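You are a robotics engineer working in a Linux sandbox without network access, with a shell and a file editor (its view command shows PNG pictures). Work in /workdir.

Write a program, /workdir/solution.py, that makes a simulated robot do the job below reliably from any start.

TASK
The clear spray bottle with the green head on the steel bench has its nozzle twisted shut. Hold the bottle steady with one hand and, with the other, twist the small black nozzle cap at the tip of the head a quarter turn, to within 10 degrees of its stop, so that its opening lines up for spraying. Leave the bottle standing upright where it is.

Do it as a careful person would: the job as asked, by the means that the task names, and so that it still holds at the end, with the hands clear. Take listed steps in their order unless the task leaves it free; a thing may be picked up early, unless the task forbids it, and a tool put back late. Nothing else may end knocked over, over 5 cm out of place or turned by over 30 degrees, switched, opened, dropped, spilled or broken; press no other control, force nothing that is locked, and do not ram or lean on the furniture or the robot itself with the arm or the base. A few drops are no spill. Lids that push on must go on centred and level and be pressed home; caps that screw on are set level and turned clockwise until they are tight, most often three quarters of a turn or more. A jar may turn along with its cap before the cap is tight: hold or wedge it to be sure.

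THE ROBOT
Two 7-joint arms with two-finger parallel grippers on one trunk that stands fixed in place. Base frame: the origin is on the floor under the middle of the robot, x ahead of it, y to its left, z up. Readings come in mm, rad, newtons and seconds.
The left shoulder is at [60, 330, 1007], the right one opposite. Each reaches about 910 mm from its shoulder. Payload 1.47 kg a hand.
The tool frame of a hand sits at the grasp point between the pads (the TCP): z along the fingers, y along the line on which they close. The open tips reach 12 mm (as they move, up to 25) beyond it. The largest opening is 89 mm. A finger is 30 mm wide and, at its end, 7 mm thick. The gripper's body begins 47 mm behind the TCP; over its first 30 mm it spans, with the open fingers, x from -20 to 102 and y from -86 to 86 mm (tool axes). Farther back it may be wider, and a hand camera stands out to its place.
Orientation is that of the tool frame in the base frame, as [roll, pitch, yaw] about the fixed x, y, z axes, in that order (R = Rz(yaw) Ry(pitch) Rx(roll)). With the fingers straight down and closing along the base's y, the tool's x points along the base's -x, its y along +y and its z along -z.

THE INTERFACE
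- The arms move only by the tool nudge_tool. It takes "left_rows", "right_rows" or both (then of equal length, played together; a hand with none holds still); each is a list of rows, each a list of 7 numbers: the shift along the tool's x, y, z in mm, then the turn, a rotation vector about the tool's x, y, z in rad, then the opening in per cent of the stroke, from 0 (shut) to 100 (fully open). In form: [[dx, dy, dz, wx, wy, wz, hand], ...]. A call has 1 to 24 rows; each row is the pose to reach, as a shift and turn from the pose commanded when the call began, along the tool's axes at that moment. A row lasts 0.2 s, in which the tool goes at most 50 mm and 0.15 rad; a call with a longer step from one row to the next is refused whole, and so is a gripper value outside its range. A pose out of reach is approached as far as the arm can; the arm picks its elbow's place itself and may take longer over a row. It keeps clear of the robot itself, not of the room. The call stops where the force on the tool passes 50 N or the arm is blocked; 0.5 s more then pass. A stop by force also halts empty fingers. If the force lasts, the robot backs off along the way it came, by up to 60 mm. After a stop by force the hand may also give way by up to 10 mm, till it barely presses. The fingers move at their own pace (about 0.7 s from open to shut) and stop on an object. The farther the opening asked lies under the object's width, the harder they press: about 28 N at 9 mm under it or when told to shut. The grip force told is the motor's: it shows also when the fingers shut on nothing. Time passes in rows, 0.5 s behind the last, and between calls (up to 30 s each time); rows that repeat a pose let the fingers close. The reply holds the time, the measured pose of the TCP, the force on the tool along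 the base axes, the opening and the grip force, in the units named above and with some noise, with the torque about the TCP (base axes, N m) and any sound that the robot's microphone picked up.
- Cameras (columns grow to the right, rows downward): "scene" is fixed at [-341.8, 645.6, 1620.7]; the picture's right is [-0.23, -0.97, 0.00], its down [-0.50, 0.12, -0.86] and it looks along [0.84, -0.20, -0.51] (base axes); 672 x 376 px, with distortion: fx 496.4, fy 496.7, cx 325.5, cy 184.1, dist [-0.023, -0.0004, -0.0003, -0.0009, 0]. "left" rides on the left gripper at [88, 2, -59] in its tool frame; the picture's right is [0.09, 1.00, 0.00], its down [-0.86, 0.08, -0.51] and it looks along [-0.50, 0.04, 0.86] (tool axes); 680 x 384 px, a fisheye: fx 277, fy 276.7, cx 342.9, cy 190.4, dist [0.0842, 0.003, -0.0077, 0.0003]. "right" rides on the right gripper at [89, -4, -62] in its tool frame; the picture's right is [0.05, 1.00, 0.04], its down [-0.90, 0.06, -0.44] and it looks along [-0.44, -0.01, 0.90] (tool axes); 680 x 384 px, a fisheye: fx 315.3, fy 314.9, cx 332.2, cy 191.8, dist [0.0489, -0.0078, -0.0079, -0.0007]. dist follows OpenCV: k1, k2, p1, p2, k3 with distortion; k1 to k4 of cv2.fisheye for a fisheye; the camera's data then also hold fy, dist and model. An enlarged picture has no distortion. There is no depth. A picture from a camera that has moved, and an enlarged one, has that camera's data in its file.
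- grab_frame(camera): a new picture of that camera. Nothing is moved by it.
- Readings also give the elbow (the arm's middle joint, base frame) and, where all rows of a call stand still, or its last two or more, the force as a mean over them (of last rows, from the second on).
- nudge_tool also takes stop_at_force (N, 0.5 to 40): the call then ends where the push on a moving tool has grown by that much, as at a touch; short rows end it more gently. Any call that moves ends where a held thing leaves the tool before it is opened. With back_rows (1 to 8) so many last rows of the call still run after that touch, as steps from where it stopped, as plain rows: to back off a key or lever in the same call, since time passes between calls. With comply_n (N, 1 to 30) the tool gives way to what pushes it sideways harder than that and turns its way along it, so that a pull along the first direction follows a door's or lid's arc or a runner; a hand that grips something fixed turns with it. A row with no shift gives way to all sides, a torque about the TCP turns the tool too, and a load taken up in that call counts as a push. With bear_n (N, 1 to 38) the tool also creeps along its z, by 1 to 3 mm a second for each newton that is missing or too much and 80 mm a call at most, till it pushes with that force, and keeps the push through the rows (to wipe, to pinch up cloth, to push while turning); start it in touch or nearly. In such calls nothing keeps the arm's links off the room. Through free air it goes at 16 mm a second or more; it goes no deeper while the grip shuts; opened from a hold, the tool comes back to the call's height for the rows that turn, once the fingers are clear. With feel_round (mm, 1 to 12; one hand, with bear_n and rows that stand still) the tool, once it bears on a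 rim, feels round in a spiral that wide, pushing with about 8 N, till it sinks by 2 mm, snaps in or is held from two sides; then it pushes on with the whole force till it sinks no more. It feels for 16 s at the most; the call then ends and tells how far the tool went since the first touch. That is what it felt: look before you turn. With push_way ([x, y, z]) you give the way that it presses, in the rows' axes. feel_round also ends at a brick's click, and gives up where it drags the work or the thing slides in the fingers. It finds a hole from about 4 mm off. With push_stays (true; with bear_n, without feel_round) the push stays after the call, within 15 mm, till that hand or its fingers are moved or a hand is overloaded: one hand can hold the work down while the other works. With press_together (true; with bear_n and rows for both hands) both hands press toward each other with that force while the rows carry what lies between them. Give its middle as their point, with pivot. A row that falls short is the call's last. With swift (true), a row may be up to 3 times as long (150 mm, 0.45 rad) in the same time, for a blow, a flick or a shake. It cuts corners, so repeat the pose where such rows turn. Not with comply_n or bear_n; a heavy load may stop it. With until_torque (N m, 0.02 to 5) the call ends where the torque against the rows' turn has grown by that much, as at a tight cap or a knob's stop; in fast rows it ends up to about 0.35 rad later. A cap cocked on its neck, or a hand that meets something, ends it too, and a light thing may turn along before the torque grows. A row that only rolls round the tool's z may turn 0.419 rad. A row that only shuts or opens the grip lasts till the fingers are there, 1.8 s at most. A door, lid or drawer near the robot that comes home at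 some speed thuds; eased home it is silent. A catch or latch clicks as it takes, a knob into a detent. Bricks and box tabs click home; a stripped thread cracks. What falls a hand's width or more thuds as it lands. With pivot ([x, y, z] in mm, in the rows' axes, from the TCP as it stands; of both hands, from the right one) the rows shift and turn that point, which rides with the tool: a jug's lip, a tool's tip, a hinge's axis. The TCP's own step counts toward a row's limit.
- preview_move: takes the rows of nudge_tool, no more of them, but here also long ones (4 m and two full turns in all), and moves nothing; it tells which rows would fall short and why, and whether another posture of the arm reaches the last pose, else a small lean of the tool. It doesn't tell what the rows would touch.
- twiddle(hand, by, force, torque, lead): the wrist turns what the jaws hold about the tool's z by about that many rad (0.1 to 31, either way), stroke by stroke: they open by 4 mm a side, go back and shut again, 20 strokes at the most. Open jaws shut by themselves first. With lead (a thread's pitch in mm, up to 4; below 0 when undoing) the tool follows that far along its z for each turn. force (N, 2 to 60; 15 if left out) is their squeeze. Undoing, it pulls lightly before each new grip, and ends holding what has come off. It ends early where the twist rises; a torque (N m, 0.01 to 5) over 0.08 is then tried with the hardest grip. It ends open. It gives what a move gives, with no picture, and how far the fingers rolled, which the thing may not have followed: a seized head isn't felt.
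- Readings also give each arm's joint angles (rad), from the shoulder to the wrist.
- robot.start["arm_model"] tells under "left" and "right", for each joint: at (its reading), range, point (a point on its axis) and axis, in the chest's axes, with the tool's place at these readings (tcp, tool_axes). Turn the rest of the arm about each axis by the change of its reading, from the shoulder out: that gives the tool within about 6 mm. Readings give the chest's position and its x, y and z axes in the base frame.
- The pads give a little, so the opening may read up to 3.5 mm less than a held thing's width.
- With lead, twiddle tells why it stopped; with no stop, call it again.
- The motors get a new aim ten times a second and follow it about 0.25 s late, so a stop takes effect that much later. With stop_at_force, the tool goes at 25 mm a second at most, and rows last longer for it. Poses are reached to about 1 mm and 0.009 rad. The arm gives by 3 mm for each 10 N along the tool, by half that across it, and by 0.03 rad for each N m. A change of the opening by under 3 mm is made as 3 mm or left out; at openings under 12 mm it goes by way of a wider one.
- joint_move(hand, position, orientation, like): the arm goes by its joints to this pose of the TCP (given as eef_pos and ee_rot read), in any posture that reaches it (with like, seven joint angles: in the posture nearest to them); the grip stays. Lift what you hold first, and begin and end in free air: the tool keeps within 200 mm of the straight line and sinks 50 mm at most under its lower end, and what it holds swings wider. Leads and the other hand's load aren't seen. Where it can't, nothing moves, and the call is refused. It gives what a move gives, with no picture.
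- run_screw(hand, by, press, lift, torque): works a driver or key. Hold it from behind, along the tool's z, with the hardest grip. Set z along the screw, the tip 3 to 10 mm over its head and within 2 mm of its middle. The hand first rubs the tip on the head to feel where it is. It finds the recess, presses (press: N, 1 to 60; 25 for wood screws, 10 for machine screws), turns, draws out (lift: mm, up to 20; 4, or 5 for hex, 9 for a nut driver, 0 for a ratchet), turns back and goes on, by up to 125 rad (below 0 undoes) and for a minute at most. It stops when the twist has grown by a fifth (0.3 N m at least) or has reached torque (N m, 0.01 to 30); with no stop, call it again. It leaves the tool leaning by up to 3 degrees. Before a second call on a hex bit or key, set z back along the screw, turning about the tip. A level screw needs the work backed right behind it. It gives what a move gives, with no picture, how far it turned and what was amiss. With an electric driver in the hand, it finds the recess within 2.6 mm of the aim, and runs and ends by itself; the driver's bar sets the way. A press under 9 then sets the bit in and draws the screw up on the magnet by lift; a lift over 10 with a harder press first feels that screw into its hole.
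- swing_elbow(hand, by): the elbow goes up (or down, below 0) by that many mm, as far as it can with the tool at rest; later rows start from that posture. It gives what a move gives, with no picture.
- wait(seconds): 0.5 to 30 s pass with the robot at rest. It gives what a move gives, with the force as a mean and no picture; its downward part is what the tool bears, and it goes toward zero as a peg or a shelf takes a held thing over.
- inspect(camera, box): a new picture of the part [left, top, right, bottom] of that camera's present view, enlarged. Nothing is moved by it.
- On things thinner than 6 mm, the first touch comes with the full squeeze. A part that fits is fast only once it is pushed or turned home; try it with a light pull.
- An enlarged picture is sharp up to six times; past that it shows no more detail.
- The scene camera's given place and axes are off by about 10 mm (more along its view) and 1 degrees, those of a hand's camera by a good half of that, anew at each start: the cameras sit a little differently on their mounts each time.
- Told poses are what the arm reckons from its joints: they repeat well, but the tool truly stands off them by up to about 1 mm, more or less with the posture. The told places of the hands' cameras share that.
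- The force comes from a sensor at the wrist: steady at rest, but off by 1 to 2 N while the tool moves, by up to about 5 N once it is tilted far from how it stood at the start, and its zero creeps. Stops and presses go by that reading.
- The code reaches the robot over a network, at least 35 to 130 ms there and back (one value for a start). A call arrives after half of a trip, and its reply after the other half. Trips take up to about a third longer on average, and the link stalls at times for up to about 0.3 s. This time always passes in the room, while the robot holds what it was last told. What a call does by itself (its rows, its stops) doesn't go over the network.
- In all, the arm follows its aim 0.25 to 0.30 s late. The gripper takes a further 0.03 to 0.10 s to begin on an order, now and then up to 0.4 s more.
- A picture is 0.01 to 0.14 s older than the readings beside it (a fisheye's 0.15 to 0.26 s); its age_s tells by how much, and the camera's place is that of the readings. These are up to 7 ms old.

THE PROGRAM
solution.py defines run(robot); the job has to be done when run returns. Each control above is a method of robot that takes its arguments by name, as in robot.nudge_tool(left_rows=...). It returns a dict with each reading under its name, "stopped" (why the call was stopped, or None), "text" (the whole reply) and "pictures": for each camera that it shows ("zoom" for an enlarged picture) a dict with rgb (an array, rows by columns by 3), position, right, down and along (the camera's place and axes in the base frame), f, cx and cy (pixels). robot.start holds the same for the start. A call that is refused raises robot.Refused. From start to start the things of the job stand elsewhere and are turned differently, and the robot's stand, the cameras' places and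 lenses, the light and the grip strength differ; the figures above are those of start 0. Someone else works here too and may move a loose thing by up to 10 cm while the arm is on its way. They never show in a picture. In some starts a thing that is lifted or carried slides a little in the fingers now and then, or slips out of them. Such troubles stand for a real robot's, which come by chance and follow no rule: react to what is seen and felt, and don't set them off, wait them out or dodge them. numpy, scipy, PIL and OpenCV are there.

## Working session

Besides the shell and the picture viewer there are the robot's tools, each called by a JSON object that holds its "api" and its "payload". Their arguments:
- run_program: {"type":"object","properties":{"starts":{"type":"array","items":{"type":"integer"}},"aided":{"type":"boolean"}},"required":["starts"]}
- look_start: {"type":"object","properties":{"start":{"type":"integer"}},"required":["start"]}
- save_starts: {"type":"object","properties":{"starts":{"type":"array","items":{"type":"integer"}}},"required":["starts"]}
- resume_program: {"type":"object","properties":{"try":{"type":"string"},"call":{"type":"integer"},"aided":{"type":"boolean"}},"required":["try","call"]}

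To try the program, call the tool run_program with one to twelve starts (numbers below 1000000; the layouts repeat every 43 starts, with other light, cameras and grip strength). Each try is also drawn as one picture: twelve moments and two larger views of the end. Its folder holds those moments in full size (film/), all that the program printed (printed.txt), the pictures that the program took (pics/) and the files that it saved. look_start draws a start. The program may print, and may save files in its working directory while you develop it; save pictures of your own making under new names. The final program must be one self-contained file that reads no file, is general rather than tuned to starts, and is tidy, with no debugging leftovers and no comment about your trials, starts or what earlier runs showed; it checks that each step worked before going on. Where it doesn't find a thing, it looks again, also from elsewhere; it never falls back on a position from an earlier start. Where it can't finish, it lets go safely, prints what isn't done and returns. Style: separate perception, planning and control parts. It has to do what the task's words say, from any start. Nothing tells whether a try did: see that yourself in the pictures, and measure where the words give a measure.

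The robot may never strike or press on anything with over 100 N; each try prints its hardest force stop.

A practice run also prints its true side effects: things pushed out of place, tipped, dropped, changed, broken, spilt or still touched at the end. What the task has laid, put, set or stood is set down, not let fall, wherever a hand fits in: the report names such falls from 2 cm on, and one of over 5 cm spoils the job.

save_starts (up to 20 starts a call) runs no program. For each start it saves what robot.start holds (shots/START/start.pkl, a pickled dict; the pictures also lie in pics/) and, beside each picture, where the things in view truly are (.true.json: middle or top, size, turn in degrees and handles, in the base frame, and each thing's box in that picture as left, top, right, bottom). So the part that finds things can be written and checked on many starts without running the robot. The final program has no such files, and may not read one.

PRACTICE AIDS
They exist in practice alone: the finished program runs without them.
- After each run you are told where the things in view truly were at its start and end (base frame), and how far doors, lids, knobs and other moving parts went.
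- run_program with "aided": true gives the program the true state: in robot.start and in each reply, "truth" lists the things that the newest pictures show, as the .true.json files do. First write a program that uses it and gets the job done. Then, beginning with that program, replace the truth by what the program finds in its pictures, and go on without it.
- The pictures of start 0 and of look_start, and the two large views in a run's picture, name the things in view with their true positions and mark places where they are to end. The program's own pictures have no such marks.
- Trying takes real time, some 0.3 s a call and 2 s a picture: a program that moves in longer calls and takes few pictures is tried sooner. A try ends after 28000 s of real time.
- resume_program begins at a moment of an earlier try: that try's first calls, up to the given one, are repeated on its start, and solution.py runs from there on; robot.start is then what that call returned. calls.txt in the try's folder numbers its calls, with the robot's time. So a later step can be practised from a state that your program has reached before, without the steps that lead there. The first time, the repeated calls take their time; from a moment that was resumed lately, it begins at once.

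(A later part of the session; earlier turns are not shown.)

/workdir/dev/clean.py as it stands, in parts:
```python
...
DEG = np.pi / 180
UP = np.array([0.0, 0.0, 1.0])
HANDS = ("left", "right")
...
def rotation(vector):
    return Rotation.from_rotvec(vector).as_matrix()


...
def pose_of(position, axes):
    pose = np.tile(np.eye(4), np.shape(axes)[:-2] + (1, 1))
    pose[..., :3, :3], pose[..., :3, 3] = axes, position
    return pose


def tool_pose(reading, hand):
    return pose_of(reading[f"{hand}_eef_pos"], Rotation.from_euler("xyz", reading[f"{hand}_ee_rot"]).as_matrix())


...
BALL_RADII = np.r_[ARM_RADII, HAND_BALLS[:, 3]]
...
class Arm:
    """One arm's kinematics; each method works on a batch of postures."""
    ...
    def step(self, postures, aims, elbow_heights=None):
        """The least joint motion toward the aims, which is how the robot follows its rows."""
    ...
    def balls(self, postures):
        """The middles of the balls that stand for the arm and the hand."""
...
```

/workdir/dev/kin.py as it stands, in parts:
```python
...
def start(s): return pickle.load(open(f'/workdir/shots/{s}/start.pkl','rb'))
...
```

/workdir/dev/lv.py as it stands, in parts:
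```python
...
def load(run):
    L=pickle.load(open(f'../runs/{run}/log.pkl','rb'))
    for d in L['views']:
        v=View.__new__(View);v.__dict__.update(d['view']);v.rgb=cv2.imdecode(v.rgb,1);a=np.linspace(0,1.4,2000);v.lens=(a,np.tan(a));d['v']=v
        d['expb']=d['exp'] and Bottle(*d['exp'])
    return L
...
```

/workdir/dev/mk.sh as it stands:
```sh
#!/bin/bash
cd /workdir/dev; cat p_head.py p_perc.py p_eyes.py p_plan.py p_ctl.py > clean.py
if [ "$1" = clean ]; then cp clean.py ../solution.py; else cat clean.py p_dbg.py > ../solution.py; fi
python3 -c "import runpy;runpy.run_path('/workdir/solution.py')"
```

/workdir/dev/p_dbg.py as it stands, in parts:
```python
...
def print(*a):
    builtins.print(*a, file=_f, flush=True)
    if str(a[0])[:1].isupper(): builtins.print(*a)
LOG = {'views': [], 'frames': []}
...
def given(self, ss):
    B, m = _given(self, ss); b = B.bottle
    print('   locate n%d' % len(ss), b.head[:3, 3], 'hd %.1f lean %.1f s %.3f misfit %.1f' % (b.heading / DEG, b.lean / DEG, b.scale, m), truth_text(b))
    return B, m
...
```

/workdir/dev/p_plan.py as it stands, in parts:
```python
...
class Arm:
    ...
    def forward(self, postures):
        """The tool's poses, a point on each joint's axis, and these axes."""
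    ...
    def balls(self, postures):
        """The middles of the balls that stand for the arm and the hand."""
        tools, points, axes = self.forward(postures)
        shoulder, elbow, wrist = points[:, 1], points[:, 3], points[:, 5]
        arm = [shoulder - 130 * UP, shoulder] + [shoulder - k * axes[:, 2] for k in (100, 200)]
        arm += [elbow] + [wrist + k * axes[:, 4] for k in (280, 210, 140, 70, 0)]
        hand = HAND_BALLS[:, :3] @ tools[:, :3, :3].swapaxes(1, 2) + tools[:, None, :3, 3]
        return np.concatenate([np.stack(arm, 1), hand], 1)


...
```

```bash
cd /workdir/runs; echo == 47; grep -v "follow\|^> travel" 016_start47/dbg.txt | cut -c1-170; echo == 49; grep -v "^> travel" 016_start49/dbg.txt | sed -n '/HOLDS/,$p' | grep -v "view\|locate" | cut -c1-170
```

```text
== 47
> survey
  TRAVEL left cost 0.05 [ 0.43 -0.51 -0.24  1.81  0.76  1.19 -2.16] dev 0.01
  TRAVEL right cost 0.05 [-0.84 -0.72  0.91  1.32  0.2   1.52  2.02] dev 0.01
   view 0 left NONE None
   view 1 left NONE None
   view 2 left NONE None
   view 3 left NONE None
   view 4 right NONE None
   view 5 scene NONE None
   view 6 scene d822 share 0.98 hd 41.0
   locate n1 [ 503.23 -302.97 1049.87] hd 41.1 lean 0.1 s 1.030 misfit 0.8 ERR [ 39.76  -8.73 -30.14] true hd 42 tilt 0 now 0.0
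   view 7 left NONE None
   view 8 left NONE None
   view 9 left NONE None
  TRAVEL left cost 0.05 [ 0.39 -0.85 -0.08  2.37  1.37  0.83 -1.43] dev 0.01
   view 10 left d593 share 0.97 hd 40.0
   locate n2 [ 466.79 -319.83 1082.15] hd 40.7 lean 0.4 s 1.005 misfit 2.4 ERR [-0.11  2.21  1.8 ] true hd 42 tilt 0 now 0.0
  TRAVEL right cost 0.04 [-1.08 -0.21  0.64  1.08  0.14  2.13  1.92] dev 0.03
   view 11 right d398 share 1.00 hd 41.5
   locate n3 [ 470.03 -322.76 1077.51] hd 41.3 lean 0.3 s 1.005 misfit 4.4 ERR [ 0.47 -1.66 -2.72] true hd 42 tilt 0 now 0.0
  TRAVEL left cost 0.06 [-0.03 -1.19 -0.01  2.5   1.11  0.96 -0.19] dev 0.01
   view 12 left d681 share 0.93 hd 41.5
   locate n4 [ 468.57 -323.75 1079.41] hd 41.3 lean 0.2 s 1.006 misfit 5.7 ERR [-1.25 -1.45 -0.7 ] true hd 42 tilt 0 now 0.0
   swing_elbow right t 47.6 [377.2, -251.8, 1290.3] F [0.1, 0.2, -0.4] Fo [0.1, -0.2, -0.9] tw 0.01 op 88.9 0.1  
  TRAVEL right cost 0.07 [-0.76 -0.99  0.71  1.87 -0.03  1.45  1.29] dev 0.01
   view 13 right d349 share 1.00 hd 41.6
   locate n5 [ 468.24 -321.68 1080.76] hd 41.3 lean 0.3 s 0.993 misfit 7.7 ERR [-0.79  0.39  0.58] true hd 42 tilt 0 now 0.0
  HOLDS 4.2s [('right', 2.43, 'dip 28 turn 25'), ('left', 5.11, 'dip 10 turn 25')]
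> take_hold
   view 14 left d680 share 0.96 hd 41.6
   locate n6 [ 468.21 -321.68 1080.76] hd 41.3 lean 0.2 s 0.995 misfit 8.8 ERR [-0.73  0.41  0.64] true hd 42 tilt 0 now 0.0
   swing_elbow right t 61.1 [295.0, -285.7, 1210.4] F [0.8, 0.2, -0.2] Fo [0.4, 0.0, -0.9] tw 0.02 op 88.9 0.1  
   view 15 left d681 share 0.96 hd 41.6
   locate n6 [ 468.23 -321.68 1080.73] hd 41.3 lean 0.2 s 0.995 misfit 8.8 ERR [-0.71  0.41  0.61] true hd 42 tilt 0 now 0.0
   view 16 left NONE None
   view 17 left NONE None
   view 18 left NONE None
   view 19 scene d819 share 0.97 hd 40.9
   locate n6 [ 468.27 -321.66 1080.77] hd 41.3 lean 0.3 s 0.992 misfit 8.5 ERR [-0.82  0.33  0.56] true hd 42 tilt 0 now 0.0
   view 20 left NONE None
   view 21 left NONE None
   view 22 right d180 share 0.80 hd 39.3
   locate n6 [ 468.46 -321.63 1081.01] hd 41.5 lean 0.2 s 0.991 misfit 12.8 ERR [-0.67  0.44  0.89] true hd 42 tilt 0 now 0.0
   swing_elbow right t 77.2 [451.6, -205.8, 1016.5] F [0.6, 0.3, -0.4] Fo [0.5, 0.2, -1.0] tw 0.02 op 88.9 0.0  
  TRAVEL right cost 2.43 [-0.35  1.03  1.7   1.82 -1.35  2.59 -0.38] dev 0.03
   view 23 left NONE None
   view 24 right d253 share 0.93 hd 41.6
   locate n7 [ 468.89 -321.68 1080.58] hd 41.5 lean 0.1 s 0.995 misfit 15.1 ERR [-0.22  0.15  0.53] true hd 42 tilt 0 now 0.0
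   view 25 left NONE None
   view 26 right d236 share 0.90 hd 40.6
   locate n8 [ 468.93 -321.68 1080.56] hd 41.5 lean 0.1 s 0.994 misfit 16.6 ERR [-0.22  0.12  0.49] true hd 42 tilt 0 now 0.0
   view 27 left NONE None
   view 28 scene NONE None
Trying again: the bottle is out of sight.
> let_go
> let_go
   grip right t 89.3 [466.6, -311.1, 952.4] F [0.7, 0.3, -0.6] Fo [0.2, 0.0, -1.1] tw 0.03 op 88.9 0.1  
   grip right t 90.5 [466.6, -311.1, 952.4] F [0.7, 0.4, -0.6] Fo [0.2, 0.1, -1.0] tw 0.03 op 88.9 0.0  
   forget
> survey
   view 29 left NONE None
   swing_elbow right t 97.1 [462.4, -143.6, 1065.3] F [0.2, 0.3, -1.2] Fo [0.3, 0.1, -0.6] tw 0.01 op 88.9 0.1  
  TRAVEL right cost 0.27 [ 0.21 -1.11  0.15  2.33 -0.38  1.07  0.61] dev 0.02
   view 30 right d348 share 1.00 hd 41.7
   locate n1 [ 468.87 -321.99 1080.59] hd 41.7 lean 0.0 s 0.994 misfit 0.4 ERR [-0.46  0.05  0.57] true hd 42 tilt 0 now 0.0
  TRAVEL left cost 0.06 [-0.31 -0.87  0.15  1.88  0.73  1.53  1.03] dev 0.01
   view 31 left d679 share 0.96 hd 41.9
   locate n2 [ 468.79 -321.99 1080.72] hd 41.7 lean 0.2 s 0.994 misfit 1.3 ERR [-0.5   0.11  0.86] true hd 42 tilt 0 now 0.0
  TRAVEL right cost 0.04 [-0.13 -0.84 -0.01  1.92 -0.08  1.42  1.24] dev 0.00
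   view 32 right d399 share 1.00 hd 41.6
   locate n3 [ 468.87 -321.86 1080.82] hd 41.7 lean 0.2 s 0.994 misfit 2.1 ERR [-0.38  0.2   0.96] true hd 42 tilt 0 now 0.0
  TRAVEL left cost 0.07 [-0.36 -0.16  0.29  1.05  0.7   2.14  2.11] dev 0.02
   view 33 left d679 share 0.94 hd 41.6
   locate n4 [ 469.01 -321.84 1081.03] hd 41.7 lean 0.1 s 0.994 misfit 4.8 ERR [-0.27  0.05  1.1 ] true hd 42 tilt 0 now 0.0
  TRAVEL right cost 0.04 [ 0.2  -1.1   0.15  2.33 -0.37  1.08  0.61] dev 0.01
   view 34 right d348 share 1.00 hd 41.7
   locate n4 [ 468.74 -321.82 1080.76] hd 41.7 lean 0.2 s 0.994 misfit 3.6 ERR [-0.44  0.31  0.9 ] true hd 42 tilt 0 now 0.0
  TRAVEL left cost 0.07 [-0.29 -0.87  0.15  1.88  0.72  1.52  1.04] dev 0.03
   view 35 left d678 share 0.96 hd 41.9
   locate n4 [ 468.76 -321.89 1080.86] hd 41.7 lean 0.2 s 0.994 misfit 3.3 ERR [-0.47  0.25  1.01] true hd 42 tilt 0 now 0.0
  TRAVEL right cost 0.04 [-0.14 -0.84 -0.01  1.92 -0.07  1.42  1.24] dev 0.00
   view 36 right d399 share 1.00 hd 41.6
   locate n4 [ 468.89 -321.85 1080.82] hd 41.7 lean 0.2 s 0.994 misfit 2.4 ERR [-0.37  0.2   0.95] true hd 42 tilt 0 now 0.0
  TRAVEL left cost 0.06 [ 0.03 -1.19 -0.02  2.49  1.07  0.92 -0.16] dev 0.01
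   view 37 left d679 share 0.96 hd 42.0
   locate n4 [ 469.22 -321.82 1080.49] hd 41.7 lean 0.2 s 0.994 misfit 4.1 ERR [-0.07  0.    0.64] true hd 42 tilt 0 now 0.0
  TRAVEL right cost 0.04 [ 0.2  -1.1   0.15  2.33 -0.37  1.08  0.6 ] dev 0.01
   view 38 right d348 share 1.00 hd 41.7
   locate n4 [ 468.74 -321.9  1080.74] hd 41.7 lean 0.2 s 0.994 misfit 3.4 ERR [-0.48  0.26  0.89] true hd 42 tilt 0 now 0.0
Not done: twisting the nozzle open (the pictures do not agree on the bottle's place).
> leave_cap
> leave_bottle
> check_bottle
== 49
  HOLDS 3.2s [('right', 1.42, 'dip 20 turn 0')]
> take_hold
   follow right t 40.0 [517.6, -350.2, 1203.6] F [0.3, -0.2, -0.4] Fo [0.5, -0.4, 1.9] tw 0.02 op 89.0 0.2  err 1.1 0.005
   follow right t 45.0 [615.6, -187.3, 1165.1] F [0.6, -0.2, -0.1] Fo [0.5, -0.8, 2.2] tw 0.03 op 89.0 0.0  err 0.5 0.003
   follow right t 47.8 [623.2, -164.1, 1160.7] F [0.3, -0.6, -0.3] Fo [0.2, -0.6, 1.8] tw 0.02 op 89.0 0.1  err 0.6 0.005
   follow right t 51.0 [673.2, -176.1, 1116.3] F [-0.6, -0.6, -0.2] Fo [0.0, -0.5, 1.6] tw 0.02 op 89.0 0.0  err 0.5 0.006
   follow right t 54.6 [758.0, -185.2, 1022.8] F [1.0, -0.8, -0.3] Fo [0.4, -0.4, 1.8] tw 0.02 op 89.0 0.0  err 1.0 0.003
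   swing_elbow right t 55.9 [757.7, -184.8, 1023.2] F [-0.1, 0.1, -0.5] Fo [0.4, -0.7, 1.6] tw 0.02 op 89.0 0.2  
  TRAVEL right cost 1.42 [ 0.84  0.93 -1.3   1.64  2.14  1.53  1.3 ] dev 0.01
   follow right t 59.0 [780.1, -149.4, 983.2] F [0.5, -0.3, -0.3] Fo [0.2, -0.7, 1.6] tw 0.02 op 89.0 0.2  err 0.5 0.003
   follow right t 64.8 [818.8, -90.0, 957.6] F [0.2, -0.2, -0.2] Fo [0.3, -0.6, 1.4] tw 0.02 op 89.0 0.0  err 0.6 0.002
   grip right t 68.3 [818.7, -89.9, 957.8] F [0.0, -0.2, -0.3] Fo [0.1, -0.5, 1.6] tw 0.01 op 56.0 0.1  
   grip right t 69.7 [818.7, -89.9, 957.8] F [0.1, -0.2, -0.3] Fo [0.2, -0.7, 1.4] tw 0.01 op 46.1 0.0  
   grip right t 71.6 [818.5, -89.9, 958.0] F [-0.1, -0.1, -0.4] Fo [0.5, -0.2, 1.5] tw 0.01 op 42.2 21.2  
   forget
> carry
> twist_cap
> face_cap
   grip left t 74.7 [452.2, 153.0, 1383.2] F [0.2, -0.7, 1.7] Fo [-0.3, -0.3, -0.3] tw 0.00 op 32.0 0.0  
   follow left t 77.8 [695.6, 157.4, 1222.8] F [0.3, 0.5, 2.1] Fo [0.1, -0.2, 0.0] tw -0.01 op 32.0 0.1  err 1.6 0.004
   follow left t 83.2 [617.0, -165.1, 1189.5] F [0.5, 0.0, 3.3] Fo [0.3, -0.3, -0.2] tw -0.00 op 32.0 0.0  err 2.5 0.009
Trying again: the left hand cannot go the planned way.
> leave_cap
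> let_go
   follow left t 85.8 [572.0, -32.0, 1306.9] F [0.7, 0.1, 3.1] Fo [0.4, -0.5, -0.2] tw -0.01 op 32.0 0.1  err 1.4 0.006
   follow left t 87.6 [486.2, 119.7, 1353.7] F [0.1, 0.0, 1.9] Fo [0.4, -0.6, -0.3] tw 0.00 op 32.0 0.0  err 1.1 0.008
   follow left t 90.1 [381.7, 377.9, 1398.8] F [0.4, -0.7, 2.5] Fo [0.6, -0.5, -0.5] tw -0.00 op 32.0 0.1  err 2.3 0.009
  TRAVEL left cost 0.10 [ 1.01 -0.9  -0.45  1.58 -0.42  1.53  2.4 ] dev 0.02
   grip left t 92.8 [381.7, 378.6, 1399.3] F [0.8, -0.2, 2.3] Fo [0.4, -0.3, -0.4] tw -0.00 op 88.3 0.1  
> twist_cap
> face_cap
   grip left t 96.2 [381.7, 378.6, 1399.3] F [0.6, -0.1, 2.1] Fo [0.3, -0.2, -0.5] tw -0.01 op 32.3 0.0  
   follow left t 98.8 [612.2, 178.6, 1229.5] F [0.5, 0.5, 1.4] Fo [0.0, -0.3, -0.5] tw -0.01 op 32.3 0.0  err 1.2 0.000
   follow left t 101.7 [665.4, 1.5, 1156.8] F [0.4, 0.0, 2.8] Fo [-0.1, -0.3, -0.3] tw -0.01 op 32.3 0.0  err 0.5 0.005
   swing_elbow left t 103.1 [665.3, 1.2, 1157.0] F [0.6, 0.0, 2.8] Fo [0.2, -0.3, -0.2] tw -0.01 op 32.3 0.0  
Trying again: the left hand cannot go the planned way.
> leave_cap
> let_go
   follow left t 107.3 [628.7, -12.9, 1178.9] F [0.3, -0.1, 1.8] Fo [0.1, -0.4, -0.4] tw -0.00 op 32.3 0.0  err 1.0 0.008
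   follow left t 110.5 [532.4, 50.8, 1287.7] F [0.3, -0.8, 2.1] Fo [0.2, -0.4, -0.4] tw -0.01 op 32.3 0.0  err 0.5 0.006
   follow left t 113.8 [439.8, 159.4, 1359.9] F [0.2, -1.4, 2.2] Fo [-0.1, -0.8, -0.1] tw 0.00 op 32.3 0.2  err 1.5 0.002
  TRAVEL left cost 0.16 [ 1.52 -0.96 -0.63  1.9  -0.4   1.   -1.39] dev 0.01
   grip left t 116.5 [440.7, 160.1, 1360.4] F [0.6, -0.4, 2.9] Fo [0.3, -0.5, -0.4] tw 0.00 op 89.0 0.0  
> twist_cap
> face_cap
   grip left t 119.7 [440.7, 160.2, 1360.4] F [0.6, -0.7, 2.7] Fo [0.5, -0.4, -0.2] tw 0.01 op 32.0 0.1  
   follow left t 122.8 [633.5, 92.2, 1248.2] F [0.2, -0.6, 2.7] Fo [0.1, -0.4, -0.3] tw -0.01 op 32.0 0.2  err 0.6 0.007
   follow left t 125.7 [633.7, -76.3, 1136.5] F [0.3, 0.0, 3.3] Fo [0.4, -0.5, -0.3] tw -0.00 op 32.0 0.1  err 1.8 0.009
Not done: twisting the nozzle open (the left hand cannot go the planned way).
> leave_cap
> let_go
   follow left t 129.2 [579.6, -30.6, 1196.6] F [0.9, 0.0, 2.2] Fo [0.6, -0.4, -0.3] tw -0.01 op 32.0 0.1  err 0.6 0.007
   follow left t 131.1 [604.5, 109.0, 1211.0] F [0.4, -0.1, 2.4] Fo [0.4, -0.3, -0.3] tw -0.01 op 32.0 0.1  err 1.4 0.007
   follow left t 134.8 [440.1, 160.7, 1359.6] F [0.6, -0.8, 2.7] Fo [0.4, -0.4, -0.4] tw 0.01 op 32.0 0.0  err 1.0 0.005
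  TRAVEL left cost 0.12 [ 1.68 -1.06 -0.63  1.89 -0.59  1.06 -1.27] dev 0.01
   grip left t 137.5 [440.1, 160.6, 1359.6] F [0.5, -0.7, 2.7] Fo [0.5, -0.2, -0.4] tw 0.01 op 88.3 0.1  
> carry
> leave_bottle
> let_go
   grip right t 138.9 [818.6, -89.8, 958.0] F [0.4, -0.4, -0.5] Fo [0.5, -0.7, 2.4] tw 0.01 op 54.1 0.1  
   grip right t 140.6 [818.6, -89.8, 958.0] F [0.5, -0.2, -0.4] Fo [0.5, -0.6, 2.7] tw 0.01 op 89.0 0.0  
   follow right t 142.7 [757.1, -184.0, 1021.6] F [0.2, -0.5, -0.1] Fo [0.7, -0.4, 2.6] tw 0.03 op 89.0 0.1  err 1.9 0.005
   forget
   follow right t 145.7 [712.2, -282.7, 1125.0] F [0.1, -0.5, -0.5] Fo [0.7, -0.7, 2.8] tw 0.01 op 89.0 0.2  err 1.1 0.007
   follow right t 147.6 [630.8, -178.9, 1069.8] F [0.7, -0.7, -0.6] Fo [0.4, -0.7, 2.9] tw -0.01 op 89.0 0.0  err 2.4 0.006
   swing_elbow right t 148.7 [630.3, -177.3, 1069.0] F [0.4, 0.0, -0.1] Fo [0.7, -0.7, 2.9] tw -0.01 op 89.0 0.1  
   follow right t 151.4 [426.3, -90.1, 1373.6] F [0.6, -0.6, 0.2] Fo [0.6, -0.3, 2.7] tw -0.02 op 89.0 0.1  err 0.7 0.002
  TRAVEL right cost 0.17 [ 1.94  1.21 -2.49  1.51  0.71  1.45  1.64] dev 0.01
> check_bottle
```

```bash
cd /workdir/runs; grep -B6 "Trying again" 016_start43/dbg.txt | cut -c1-190; grep "WORKPLACE\|HOLDS\|TRAVEL.*cost [1-9]" 016_start43/dbg.txt 016_start50/dbg.txt; grep -A5 "^> carry" 016_start43/dbg.txt 016_start50/dbg.txt | grep follow | cut -c1-170
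```

```text
   locate n5 [ 517.8   851.24 1092.41] hd -129.4 lean 0.2 s 0.999 misfit 5.3 ERR [ 8.8  -1.28  3.58] true hd -130 tilt 0 now 0.0
   follow left t 55.5 [518.0, 679.5, 1150.5] F [-0.6, -0.4, 0.0] Fo [1.3, 0.3, 0.5] tw -0.00 op 88.8 0.0  err 0.8 0.009
   view 8 right NONE None
   view 9 right NONE None
   view 10 left d290 share 0.93 hd 229.6
   locate n5 [ 520.14  861.15 1090.31] hd -129.3 lean 0.3 s 1.005 misfit 7.2 ERR [-0.04 -5.72  1.46] true hd -130 tilt 0 now 0.0
Trying again: the bottle has moved.
--
   view 24 left d241 share 0.97 hd 229.1
   locate n11 [ 524.89  855.29 1089.67] hd -130.1 lean 0.2 s 1.002 misfit 21.7 ERR [1.32 1.01 0.72] true hd -130 tilt 0 now 0.0
   follow left t 109.1 [526.9, 842.3, 961.1] F [-0.4, -0.2, -0.2] Fo [0.3, 0.5, 0.7] tw -0.01 op 88.8 0.1  err 0.7 0.005
   view 25 right d1252 share 0.79 hd 75.6
   locate n12 [ 443.65  656.52 1163.93] hd 82.4 lean 18.2 s 4.727 misfit 26852.5 ERR [51.59 25.4  23.15] true hd -130 tilt 0 now 0.0
   locate n1 [ 512.3   820.72 1089.57] hd 78.0 lean 0.6 s 1.002 misfit 13.9 ERR [ 55.3  -18.51   0.73] true hd -130 tilt 0 now 0.0
Trying again: the bottle has moved.
016_start43/dbg.txt:  HOLDS 0.0s []
016_start43/dbg.txt:  WORKPLACE 4.9s [ 416.96  474.76 1092.39] -129.3492833046339
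016_start43/dbg.txt:  HOLDS 0.0s []
016_start43/dbg.txt:  WORKPLACE 4.5s [ 423.03  475.66 1090.21] -129.59333681728106
016_start43/dbg.txt:  HOLDS 0.0s []
016_start43/dbg.txt:  WORKPLACE 4.2s [ 425.53  482.63 1088.25] -130.1935125255152
016_start43/dbg.txt:  HOLDS 3.0s [('left', 0.85, 'dip 28 turn 0')]
016_start50/dbg.txt:  HOLDS 0.0s []
016_start50/dbg.txt:  WORKPLACE 7.0s [ 780.55  121.76 1062.79] 141.0164879262497
016_start50/dbg.txt:  HOLDS 1.9s [('right', 1.6, 'dip 20 turn 0')]
016_start50/dbg.txt:  TRAVEL right cost 1.60 [ 0.16  0.52  0.58  1.71 -2.17  0.53 -1.05] dev 0.01
016_start43/dbg.txt-   follow left t 206.0 [529.1, 849.0, 959.7] F [-0.5, -0.2, -2.0] Fo [0.9, 0.1, 0.3] tw -0.01 op 42.4 20.7  err 2.5 0.003
016_start43/dbg.txt-   follow left t 214.1 [427.7, 472.3, 962.8] F [-0.8, -0.5, -1.9] Fo [0.8, 0.3, 0.6] tw 0.01 op 42.4 21.1  err 0.8 0.006
016_start43/dbg.txt-   follow left t 215.7 [428.7, 472.3, 959.2] F [-0.8, -0.4, -0.3] Fo [0.7, 0.3, 0.5] tw 0.02 op 42.4 21.2  err 0.5 0.006
016_start43/dbg.txt-   follow left t 355.6 [393.9, 593.4, 1023.1] F [-0.4, 0.0, -0.4] Fo [-0.2, 0.6, -0.1] tw 0.02 op 88.8 0.1  err 0.4 0.001
016_start43/dbg.txt-   follow left t 479.9 [428.7, 472.9, 959.5] F [-0.4, 0.2, -2.6] Fo [0.5, 0.6, 0.5] tw 0.01 op 42.8 24.3  err 1.0 0.000
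016_start43/dbg.txt-   follow left t 488.1 [527.5, 847.2, 959.5] F [-0.2, -0.2, -3.1] Fo [0.3, 0.9, 0.3] tw -0.00 op 42.8 23.6  err 0.8 0.003
016_start43/dbg.txt-   follow left t 489.4 [528.2, 847.1, 956.9] F [-0.5, 0.0, -2.8] Fo [0.7, 0.6, 0.2] tw 0.01 op 42.8 23.6  err 0.1 0.002
016_start50/dbg.txt-   follow left t 95.7 [773.0, 129.2, 938.7] F [0.1, -0.4, -1.6] Fo [0.0, 0.8, 0.8] tw -0.02 op 42.0 15.0  err 0.4 0.001
016_start50/dbg.txt-   follow left t 104.1 [770.7, 120.4, 938.9] F [0.2, -0.4, -2.0] Fo [0.4, 1.0, 0.6] tw -0.02 op 41.7 13.6  err 1.2 0.009
016_start50/dbg.txt-   follow left t 105.7 [770.7, 119.6, 938.6] F [-0.3, 0.1, 3.1] Fo [0.3, 0.9, 0.6] tw -0.03 op 41.7 13.4  err 2.7 0.006
016_start50/dbg.txt-   follow right t 241.8 [661.8, 85.2, 1002.0] F [0.2, 0.8, 0.7] Fo [-0.1, -0.8, 0.2] tw -0.13 op 88.7 0.1  err 0.6 0.004
016_start50/dbg.txt-   follow left t 315.2 [771.3, 120.6, 938.6] F [-0.1, -0.5, -2.2] Fo [0.2, 0.8, 0.6] tw -0.01 op 42.0 14.9  err 0.4 0.002
016_start50/dbg.txt-   follow left t 323.9 [773.2, 129.4, 938.2] F [0.1, -0.4, -2.0] Fo [0.1, 0.9, 0.8] tw 0.00 op 42.0 14.6  err 0.8 0.011
016_start50/dbg.txt-   follow left t 325.4 [773.1, 128.6, 936.3] F [0.1, -0.8, -2.0] Fo [0.2, 1.1, 0.9] tw -0.01 op 42.0 15.2  err 0.6 0.004
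```

```bash
cd /workdir/dev; python3 - <<'E'
s=open('p_dbg.py').read()
s=s.replace("            if T:\n","            if n == 'preview_move' and 'fall short' in r['text']: print('PREVIEW', r['text'][:700], [s.last[h + '_joint angles'] for h in HANDS]); LOG.setdefault('previews', []).append((k, r['text'], {a: b for a, b in s.last.items() if a != 'pictures'}))\n            if 'left_joint angles' in r: s.last = r\n            if T:\n")
s=s.replace("misfit %.1f' % (b.heading / DEG, b.lean / DEG, b.scale, m)","misfit %.1f sd %.1f' % (b.heading / DEG, b.lean / DEG, b.scale, m, np.sqrt(np.trace(B.covariance[:3, :3])))")
open('p_dbg.py','w').write(s)
E
./mk.sh
```

```text
(no output)
```

{"api": "run_program", "payload": {"starts": [49,51], "aided": true}}

```text
start 49: the program ran to its end; ended at 150 s after 138 calls; force stops 0; side effects: none; picture: runs/017_start49/film.png
truly, at the start (base frame, mm): spray bottle middle [824.0, -81.0, 938.0], turned 57.0 degrees; spray nozzle middle [774.0, -82.0, 1089.0], turned to 0.0 degrees (shut 0.0, open 90.0)
truly, at the end (base frame, mm): spray bottle middle [824.0, -81.0, 938.0], turned 57.0 degrees; spray nozzle middle [774.0, -81.0, 1089.0], turned to 0.0 degrees (shut 0.0, open 90.0); dryer start button middle [680.0, -690.0, 1148.0], slid to -0.0 (shut 0.0, open 4.0)
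truly, parts that move: spray nozzle turns from 0 (shut) to 90 (open) degrees: 0 at the start, 0 to 0 on the way, 0 at the end; spray trigger turns from 0 (shut) to 20 (open) degrees: -0 at the start, -0 to -0 on the way, -0 at the end; dryer start button slides from 0 (shut) to 4 (open) mm: -0 at the start, -0 to -0 on the way, -0 at the end; steel bench drawer slides from 0 (shut) to 588 (open) mm: 0 at the start, 0 to 0 on the way, 0 at the end
PREVIEW left hand would fall short: row 6, 7 (row 6: the arm would meet the other arm; short by 6.0 mm and 0.017 rad; no clear posture reaches the last pose from here; it does with the tool turned by [0.0, -0.262, 0.0] rad about the base axes) [[1.431, 0.382, -1.21, 1.766, 0.527, 0.108, -0.188], [0.761, 1.138, -1.127, 1.319, 2.299, 1.302, 1.365]]
Trying again: the left hand cannot go the planned way.
PREVIEW left hand would fall short: row 9, 10 (row 9: the arm would meet the other arm; short by 7.0 mm and 0.035 rad; no clear posture reaches the last pose from here; it does with the tool turned by [0.0, -0.262, 0.0] rad about the base axes) [[1.34, 0.185, -0.878, 1.785, -0.009, 0.276, 0.665], [0.759, 1.136, -1.126, 1.318, 2.297, 1.3, 1.363]]
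Trying again: the left hand cannot go the planned way.
PREVIEW left hand would fall short: row 7, 8 (row 7: the arm would meet the other arm; short by 5.0 mm and 0.017 rad; no clear posture reaches the last pose from here; it does with the tool turned by [0.0, -0.262, 0.0] rad about the base axes) [[1.484, 0.478, -1.281, 1.916, -0.143, 0.11, 1.225], [0.759, 1.134, -1.122, 1.318, 2.295, 1.3, 1.361]]
Not done: twisting the nozzle open (the left hand cannot go the planned way).

start 51: the program ran to its end; ended at 152 s after 156 calls; force stops 0; side effects: none; picture: runs/017_start51/film.png
truly, at the start (base frame, mm): spray bottle middle [559.0, -30.0, 1041.0], turned -8.0 degrees; spray nozzle middle [535.0, 20.0, 1209.0], turned to 0.0 degrees (shut 0.0, open 90.0); spray trigger middle [543.0, 3.0, 1178.0], turned to -0.0 degrees (shut 0.0, open 20.0); spray head middle [556.0, -25.0, 1186.0], turned -8.0 degrees
truly, at the end (base frame, mm): spray bottle middle [559.0, -29.0, 1041.0], turned -8.0 degrees; spray nozzle middle [535.0, 20.0, 1209.0], turned to 89.8 degrees (shut 0.0, open 90.0); spray head middle [556.0, -24.0, 1186.0], turned -8.0 degrees; spray trigger middle [543.0, 3.0, 1178.0], turned to -0.0 degrees (shut 0.0, open 20.0)
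truly, parts that move: spray nozzle turns from 0 (shut) to 90 (open) degrees: 0 at the start, 0 to 89.8 on the way, 89.8 at the end; spray trigger turns from 0 (shut) to 20 (open) degrees: -0 at the start, -0 to -0 on the way, -0 at the end; dryer start button slides from 0 (shut) to 4 (open) mm: -0 at the start, -0 to -0 on the way, -0 at the end
TWISTED 90.3 True
```

```bash
cd /workdir/dev; cat > t21.py <<'E'
exec(open('clean.py').read())
import pickle,sys
from kin import start
np.set_printoptions(precision=2,suppress=True,linewidth=220)
L=pickle.load(open('../runs/017_start49/log.pkl','rb'));st=start(49);A={h:Arm(st,h) for h in HANDS}
for k,text,R in L['previews']:
    q=np.array([R['left_joint angles']]);qr=np.array([R['right_joint angles']]);ob=A['right'].balls(qr)[0];P=tool_pose(R,'left')
    print(text[:60]);print('right balls',ob[:10].round().tolist(),R['right_elbow'])
    for i,row in enumerate(k['left_rows']):
        aim=(P@pose_of(row[:3],rotation(row[3:6])))[None]
        for _ in range(3): q=A['left'].step(q,aim).postures
        b=A['left'].balls(q)[0];G=cdist(b,ob)-BALL_RADII[:,None]-BALL_RADII
        o=np.dstack(np.unravel_index(np.argsort(G.ravel())[:4],G.shape))[0]
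        print(i+1,q[0],[(int(a),int(c),round(G[a,c])) for a,c in o])
    print('left balls',b[:10].round().tolist())
print(A['left'].points,A['left'].axes,A['left'].zero)
E
python3 t21.py; ls ../runs/017_start49/film
```

```text
left hand would fall short: row 6, 7 (row 6: the arm would m
right balls [[60.0, -330.0, 877.0], [60.0, -330.0, 1007.0], [-5.0, -393.0, 965.0], [-71.0, -455.0, 923.0], [293.0, -174.0, 1109.0], [883.0, -340.0, 978.0], [821.0, -315.0, 998.0], [758.0, -290.0, 1017.0], [696.0, -265.0, 1036.0], [633.0, -240.0, 1055.0]] [291.9, -173.9, 1109.9]
1 [ 1.47  0.55 -1.28  1.75  0.56  0.09 -0.05] [(7, 4, 194), (8, 4, 199), (6, 4, 204), (9, 4, 208)]
2 [ 1.5   0.74 -1.35  1.72  0.6   0.08  0.1 ] [(7, 4, 144), (6, 4, 148), (8, 4, 157), (5, 4, 167)]
3 [ 1.53  0.93 -1.4   1.7   0.65  0.06  0.25] [(6, 4, 95), (7, 4, 95), (5, 4, 113), (8, 4, 116)]
4 [ 1.55  1.1  -1.45  1.67  0.7   0.04  0.38] [(6, 4, 55), (7, 4, 57), (5, 4, 74), (8, 4, 84)]
5 [ 1.57  1.25 -1.5   1.66  0.74  0.02  0.49] [(6, 4, 32), (7, 4, 33), (5, 4, 55), (8, 4, 62)]
6 [ 1.59  1.38 -1.53  1.64  0.78  0.01  0.59] [(7, 4, 23), (6, 4, 25), (8, 4, 50), (5, 4, 53)]
7 [ 1.6   1.5  -1.57  1.62  0.82 -0.01  0.68] [(14, 9, 23), (7, 4, 25), (6, 4, 33), (8, 4, 46)]
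left balls [[60.0, 330.0, 877.0], [60.0, 330.0, 1007.0], [57.0, 230.0, 1014.0], [54.0, 131.0, 1021.0], [103.0, 36.0, 1027.0], [167.0, -40.0, 1032.0], [237.0, -39.0, 1032.0], [307.0, -38.0, 1031.0], [377.0, -37.0, 1031.0], [447.0, -36.0, 1030.0]]
left hand would fall short: row 9, 10 (row 9: the arm would 
right balls [[60.0, -330.0, 877.0], [60.0, -330.0, 1007.0], [-5.0, -392.0, 965.0], [-71.0, -455.0, 923.0], [293.0, -175.0, 1110.0], [884.0, -340.0, 979.0], [821.0, -315.0, 999.0], [758.0, -290.0, 1018.0], [696.0, -265.0, 1037.0], [633.0, -240.0, 1056.0]] [292.0, -175.1, 1110.1]
1 [ 1.34  0.3  -0.92  1.78 -0.04  0.24  0.76] [(16, 9, 158), (18, 14, 159), (14, 9, 159), (18, 9, 172)]
2 [ 1.37  0.42 -0.99  1.77 -0.07  0.2   0.87] [(18, 14, 135), (14, 9, 142), (18, 16, 149), (16, 9, 149)]
3 [ 1.4   0.55 -1.07  1.76 -0.09  0.16  0.96] [(18, 14, 121), (16, 14, 127), (14, 9, 131), (18, 16, 131)]
4 [ 1.44  0.68 -1.16  1.75 -0.1   0.13  1.04] [(16, 14, 111), (18, 14, 112), (18, 16, 119), (14, 9, 123)]
5 [ 1.47  0.8  -1.24  1.74 -0.1   0.09  1.12] [(16, 14, 100), (18, 14, 105), (7, 4, 110), (18, 16, 111)]
6 [ 1.51  0.93 -1.32  1.73 -0.09  0.05  1.18] [(6, 4, 88), (7, 4, 88), (16, 14, 92), (18, 14, 98)]
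7 [ 1.54  1.05 -1.39  1.72 -0.07  0.02  1.24] [(6, 4, 64), (7, 4, 68), (5, 4, 82), (16, 14, 86)]
8 [ 1.57  1.16 -1.46  1.71 -0.05 -0.01  1.29] [(6, 4, 46), (7, 4, 50), (5, 4, 65), (14, 9, 69)]
9 [ 1.59  1.27 -1.52  1.7  -0.03 -0.04  1.34] [(6, 4, 35), (7, 4, 36), (14, 9, 47), (5, 4, 58)]
10 [ 1.62  1.38 -1.58  1.7  -0.01 -0.07  1.38] [(14, 9, 23), (7, 4, 26), (6, 4, 30), (16, 9, 48)]
left balls [[60.0, 330.0, 877.0], [60.0, 330.0, 1007.0], [56.0, 232.0, 1026.0], [51.0, 134.0, 1046.0], [99.0, 40.0, 1064.0], [167.0, -31.0, 1078.0], [237.0, -25.0, 1077.0], [307.0, -20.0, 1076.0], [377.0, -15.0, 1076.0], [446.0, -9.0, 1075.0]]
left hand would fall short: row 7, 8 (row 7: the arm would m
right balls [[60.0, -330.0, 877.0], [60.0, -330.0, 1007.0], [-5.0, -392.0, 965.0], [-71.0, -455.0, 922.0], [293.0, -175.0, 1110.0], [884.0, -339.0, 979.0], [821.0, -314.0, 998.0], [758.0, -289.0, 1017.0], [696.0, -264.0, 1036.0], [633.0, -240.0, 1055.0]] [292.0, -175.1, 1110.1]
1 [ 1.5   0.6  -1.32  1.88 -0.15  0.09  1.27] [(7, 4, 186), (6, 4, 191), (16, 14, 193), (14, 14, 196)]
2 [ 1.51  0.72 -1.36  1.85 -0.15  0.06  1.31] [(7, 4, 158), (6, 4, 159), (5, 4, 173), (8, 4, 174)]
3 [ 1.53  0.83 -1.4   1.82 -0.15  0.04  1.34] [(6, 4, 128), (7, 4, 131), (5, 4, 141), (8, 4, 152)]
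4 [ 1.55  0.94 -1.44  1.8  -0.15  0.02  1.37] [(6, 4, 100), (7, 4, 105), (5, 4, 112), (8, 4, 130)]
5 [ 1.57  1.05 -1.48  1.77 -0.14 -0.    1.4 ] [(6, 4, 75), (7, 4, 81), (5, 4, 88), (8, 4, 108)]
6 [ 1.58  1.16 -1.51  1.74 -0.13 -0.03  1.43] [(6, 4, 54), (7, 4, 59), (5, 4, 70), (8, 4, 87)]
7 [ 1.6   1.26 -1.55  1.72 -0.13 -0.05  1.46] [(6, 4, 38), (7, 4, 40), (14, 9, 56), (5, 4, 60)]
8 [ 1.62  1.36 -1.59  1.69 -0.12 -0.07  1.48] [(14, 9, 23), (7, 4, 26), (6, 4, 30), (16, 9, 47)]
left balls [[60.0, 330.0, 877.0], [60.0, 330.0, 1007.0], [56.0, 232.0, 1028.0], [51.0, 135.0, 1048.0], [99.0, 41.0, 1068.0], [167.0, -30.0, 1084.0], [237.0, -24.0, 1083.0], [307.0, -19.0, 1083.0], [377.0, -13.0, 1082.0], [446.0, -8.0, 1082.0]]
[[  60.3  330.  1006.9]
 [  60.3  330.  1006.9]
 [  -0.3  385.2 1288.2]
 [  37.3  351.6 1302.9]
 [ 240.3  170.8 1525.1]
 [ 240.3  170.8 1525.1]
 [ 297.   120.3 1428.1]] [[ 0.    0.   -1.  ]
 [ 0.67  0.74  0.  ]
 [ 0.21 -0.19 -0.96]
 [ 0.67  0.75 -0.  ]
 [-0.67  0.6  -0.45]
 [ 0.67  0.75  0.  ]
 [ 0.   -0.    1.  ]] [ 0.74 -0.28 -0.01  1.39 -0.    2.03 -2.41]
00_0s.png
01_12s.png
02_28s.png
03_42s.png
04_53s.png
05_64s.png
06_82s.png
07_92s.png
08_106s.png
09_119s.png
10_140s.png
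11_150s.png
```

View /workdir/runs/017_start49/film.png

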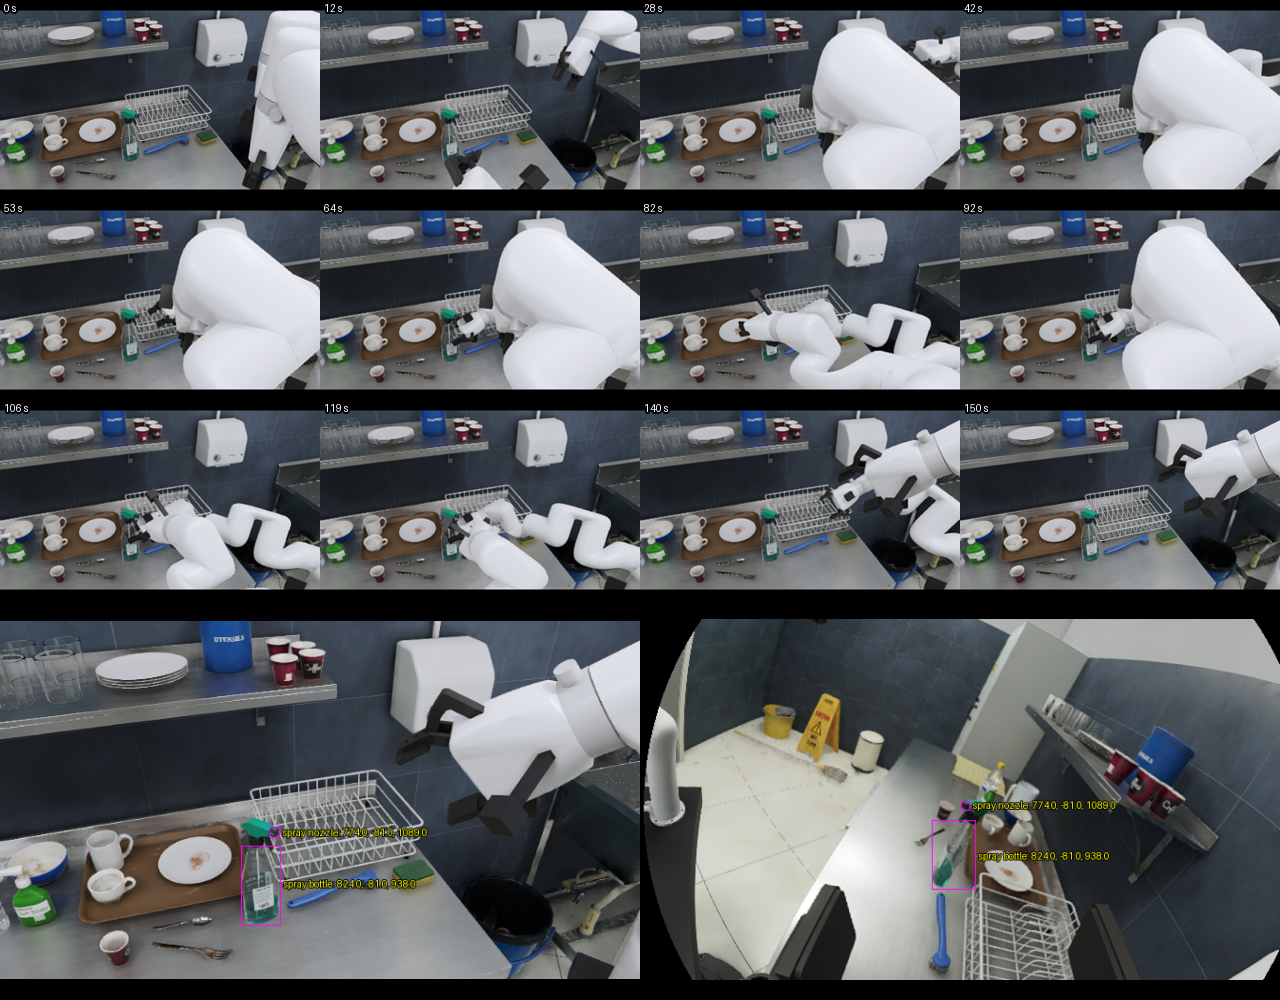

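```bash
cd /workdir/dev; python3 - <<'E'
s=open('p_plan.py').read()
s=s.replace('''        arm = [shoulder - 130 * UP, shoulder] + [shoulder - k * axes[:, 2] for k in (100, 200)]
        arm += [elbow] + [wrist + k * axes[:, 4] for k in (280, 210, 140, 70, 0)]
''','''        upper, lower = (axis * np.sign((axis * (elbow - end)).sum(1, keepdims=True))
                        for axis, end in ((axes[:, 2], shoulder), (axes[:, 4], wrist)))
        arm = [shoulder - 130 * UP] + [shoulder + k * upper for k in (0, 100, 200)]
        arm += [elbow] + [wrist + k * lower for k in (280, 210, 140, 70, 0)]
''')
open('p_plan.py','w').write(s)
E
./mk.sh; python3 t21.py | grep -v balls | head -30; cat t11.py; python3 - <<'E'
exec(open('/workdir/dev/clean.py').read())
from kin import start
np.set_printoptions(precision=2,suppress=True,linewidth=220)
st=start(0)
for h in HANDS:
    A=Arm(st,h);print(h,A.low,A.high);t,p,a=A.forward(np.zeros((1,7)));print(np.hstack([p[0],a[0]]),t[0])
E
ls e*.py; grep -l "other arm" ../runs/0*/printed.txt
```

```text
left hand would fall short: row 6, 7 (row 6: the arm would m
1 [ 1.47  0.55 -1.28  1.75  0.56  0.09 -0.05] [(9, 5, 153), (8, 5, 160), (9, 6, 173), (7, 5, 174)]
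2 [ 1.5   0.74 -1.35  1.72  0.6   0.08  0.1 ] [(8, 5, 115), (9, 5, 117), (7, 5, 124), (9, 6, 133)]
3 [ 1.53  0.93 -1.4   1.7   0.65  0.06  0.25] [(8, 5, 73), (7, 5, 79), (9, 5, 83), (6, 4, 95)]
4 [ 1.55  1.1  -1.45  1.67  0.7   0.04  0.38] [(8, 5, 42), (7, 5, 47), (6, 4, 55), (9, 5, 57)]
5 [ 1.57  1.25 -1.5   1.66  0.74  0.02  0.49] [(8, 5, 25), (10, 5, 26), (10, 6, 29), (6, 4, 32)]
6 [ 1.59  1.38 -1.53  1.64  0.78  0.01  0.59] [(10, 6, -3), (10, 5, 0), (8, 5, 22), (7, 4, 23)]
7 [ 1.6   1.5  -1.57  1.62  0.82 -0.01  0.68] [(10, 6, -21), (10, 5, -13), (11, 6, 3), (11, 7, 7)]
left hand would fall short: row 9, 10 (row 9: the arm would 
1 [ 1.34  0.3  -0.92  1.78 -0.04  0.24  0.76] [(9, 5, 132), (14, 7, 141), (14, 8, 145), (16, 8, 152)]
2 [ 1.37  0.42 -0.99  1.77 -0.07  0.2   0.87] [(9, 5, 117), (10, 5, 129), (14, 8, 133), (18, 14, 135)]
3 [ 1.4   0.55 -1.07  1.76 -0.09  0.16  0.96] [(10, 5, 106), (9, 5, 106), (10, 6, 115), (8, 5, 119)]
4 [ 1.44  0.68 -1.16  1.75 -0.1   0.13  1.04] [(10, 5, 86), (10, 6, 91), (9, 5, 97), (8, 5, 100)]
5 [ 1.47  0.8  -1.24  1.74 -0.1   0.09  1.12] [(10, 5, 67), (10, 6, 69), (8, 5, 83), (9, 5, 88)]
6 [ 1.51  0.93 -1.32  1.73 -0.09  0.05  1.18] [(10, 6, 48), (10, 5, 50), (8, 5, 67), (7, 5, 72)]
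7 [ 1.54  1.05 -1.39  1.72 -0.07  0.02  1.24] [(10, 6, 29), (10, 5, 33), (8, 5, 54), (10, 7, 55)]
8 [ 1.57  1.16 -1.46  1.71 -0.05 -0.01  1.29] [(10, 6, 10), (10, 5, 16), (10, 7, 40), (8, 5, 42)]
9 [ 1.59  1.27 -1.52  1.7  -0.03 -0.04  1.34] [(10, 6, -7), (10, 5, 1), (11, 6, 23), (11, 7, 25)]
10 [ 1.62  1.38 -1.58  1.7  -0.01 -0.07  1.38] [(10, 6, -20), (10, 5, -13), (11, 6, 3), (11, 7, 7)]
left hand would fall short: row 7, 8 (row 7: the arm would m
1 [ 1.5   0.6  -1.32  1.88 -0.15  0.09  1.27] [(10, 5, 148), (8, 5, 159), (9, 5, 160), (10, 6, 160)]
2 [ 1.51  0.72 -1.36  1.85 -0.15  0.06  1.31] [(10, 5, 123), (10, 6, 133), (8, 5, 136), (7, 5, 139)]
3 [ 1.53  0.83 -1.4   1.82 -0.15  0.04  1.34] [(10, 5, 97), (10, 6, 105), (8, 5, 113), (7, 5, 113)]
4 [ 1.55  0.94 -1.44  1.8  -0.15  0.02  1.37] [(10, 5, 71), (10, 6, 76), (7, 5, 90), (8, 5, 90)]
5 [ 1.57  1.05 -1.48  1.77 -0.14 -0.    1.4 ] [(10, 5, 46), (10, 6, 48), (8, 5, 69), (7, 5, 69)]
6 [ 1.58  1.16 -1.51  1.74 -0.13 -0.03  1.43] [(10, 6, 22), (10, 5, 22), (8, 5, 50), (11, 6, 51)]
7 [ 1.6   1.26 -1.55  1.72 -0.13 -0.05  1.46] [(10, 6, -2), (10, 5, 2), (11, 6, 26), (11, 7, 31)]
8 [ 1.62  1.36 -1.59  1.69 -0.12 -0.07  1.48] [(10, 6, -20), (10, 5, -12), (11, 6, 3), (11, 7, 7)]
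[[  60.3  330.  1006.9]
 [  60.3  330.  1006.9]
exec(open('t10.py').read().split("\nif __name__")[0])
def desc(r): return f"dip{np.arcsin(-r.course[0][2,2])/DEG:.0f} c{r.cost:.1f} sw{swivel(r.trace[-1]):.0f} n{sum(h is not None for _,h in r.stretches)} {np.minimum(r.dbg,1).round(1)}"
def tool_pose(r,h): return pose_of(r[h+'_eef_pos'],Rotation.from_euler('xyz',r[h+'_ee_rot']).as_matrix())
def to_views(st,B):
    A={h:Arm(st,h) for h in HANDS};Q={h:np.array(st[h+'_joint angles']) for h in HANDS};cs=[]
    for b in (Bottle(pose_of([650,0,1130],np.eye(3)),1.),B):
      for h in HANDS:
        p=st['pictures'][h];M=np.linalg.inv(tool_pose(st,h))@pose_of(p['position'],np.c_[p['right'],p['down'],p['along']])
        P=Planner(A,Q,b);ob=P.balls[OTHER[h]];now=A[h].forward(Q[h][None])[0][0]
        V=[[p] for p in viewpoints(h,M,b.point(0,0,0),ob) if b is not B or abs(turn_vector((np.linalg.inv(now@M)@p@M)[:3,:3])[2])>45*DEG]
        r=P.routes(h,P.goals(h,V,ob,6),ob)
        Q[h]=r[0].posture;cs.append(r[0].cost)
    return A,Q,cs
if __name__=='__main__':
  for s in range(int(sys.argv[1]),43,2):
    st=start(s);B=true_bottle(s);t=time.time();A,Q,cs=to_views(st,B)
    if s<3: print(s,Q,time.time()-t)
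    t=time.time();P=Planner(A,Q,B);o=[(h,r) for h in HANDS for r in P.hold_for_twist(h,0)];o.sort(key=lambda x:x[1].cost)
    print(f'{s:2d} {B.foot} {B.heading/DEG%360:4.0f} dz{min(st[h+"_eef_pos"][2] for h in HANDS)-B.head[2,3]:.0f} v{max(cs):.1f}',[f'{r.cost:.1f} {h} {desc(r.dbg[0])} | {desc(r.dbg[1])}' for h,r in o[:1]],'%.1fs'%(time.time()-t))
left [-3.05 -2.02 -3.05 -0.05 -3.05 -1.66 -3.05] [3.05 2.06 3.05 3.16 3.05 3.11 3.05]
[[  60.2   330.1  1006.9     0.      0.     -1.  ]
 [  60.2   330.1  1006.9    -0.      1.      0.  ]
 [  60.16  330.09 1299.94   -0.      0.     -1.  ]
 [ 112.65  330.09 1299.89   -0.      1.     -0.  ]
 [  35.12  330.09 1642.51    0.      0.     -1.  ]
 [  35.12  330.09 1642.51   -0.      1.     -0.  ]
 [ -40.91  330.1  1739.59    0.     -0.     -1.  ]] [[  -1.      0.     -0.    -40.98]
 [  -0.     -1.      0.    330.11]
 [  -0.      0.      1.   1889.39]
 [   0.      0.      0.      1.  ]]
right [-3.05 -2.02 -3.05 -0.05 -3.05 -1.66 -3.05] [3.05 2.06 3.05 3.16 3.05 3.11 3.05]
[[  60.2  -329.9  1006.9     0.      0.      1.  ]
 [  60.2  -329.9  1006.9     0.      1.      0.  ]
 [  60.23 -329.95 1299.93    0.     -0.      1.  ]
 [ 112.73 -329.87 1299.85    0.      1.      0.  ]
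 [  35.24 -329.89 1642.39    0.      0.      1.  ]
 [  35.24 -329.89 1642.39    0.      1.      0.  ]
 [ -40.72 -329.85 1739.42   -0.     -0.      1.  ]] [[  -1.     -0.     -0.    -40.67]
 [   0.     -1.     -0.   -329.83]
 [  -0.     -0.      1.   1889.22]
 [   0.      0.      0.      1.  ]]
e1.py
e2.py
e3.py
e4.py
../runs/007_start33/printed.txt
../runs/011_start14/printed.txt
../runs/017_start49/printed.txt
```

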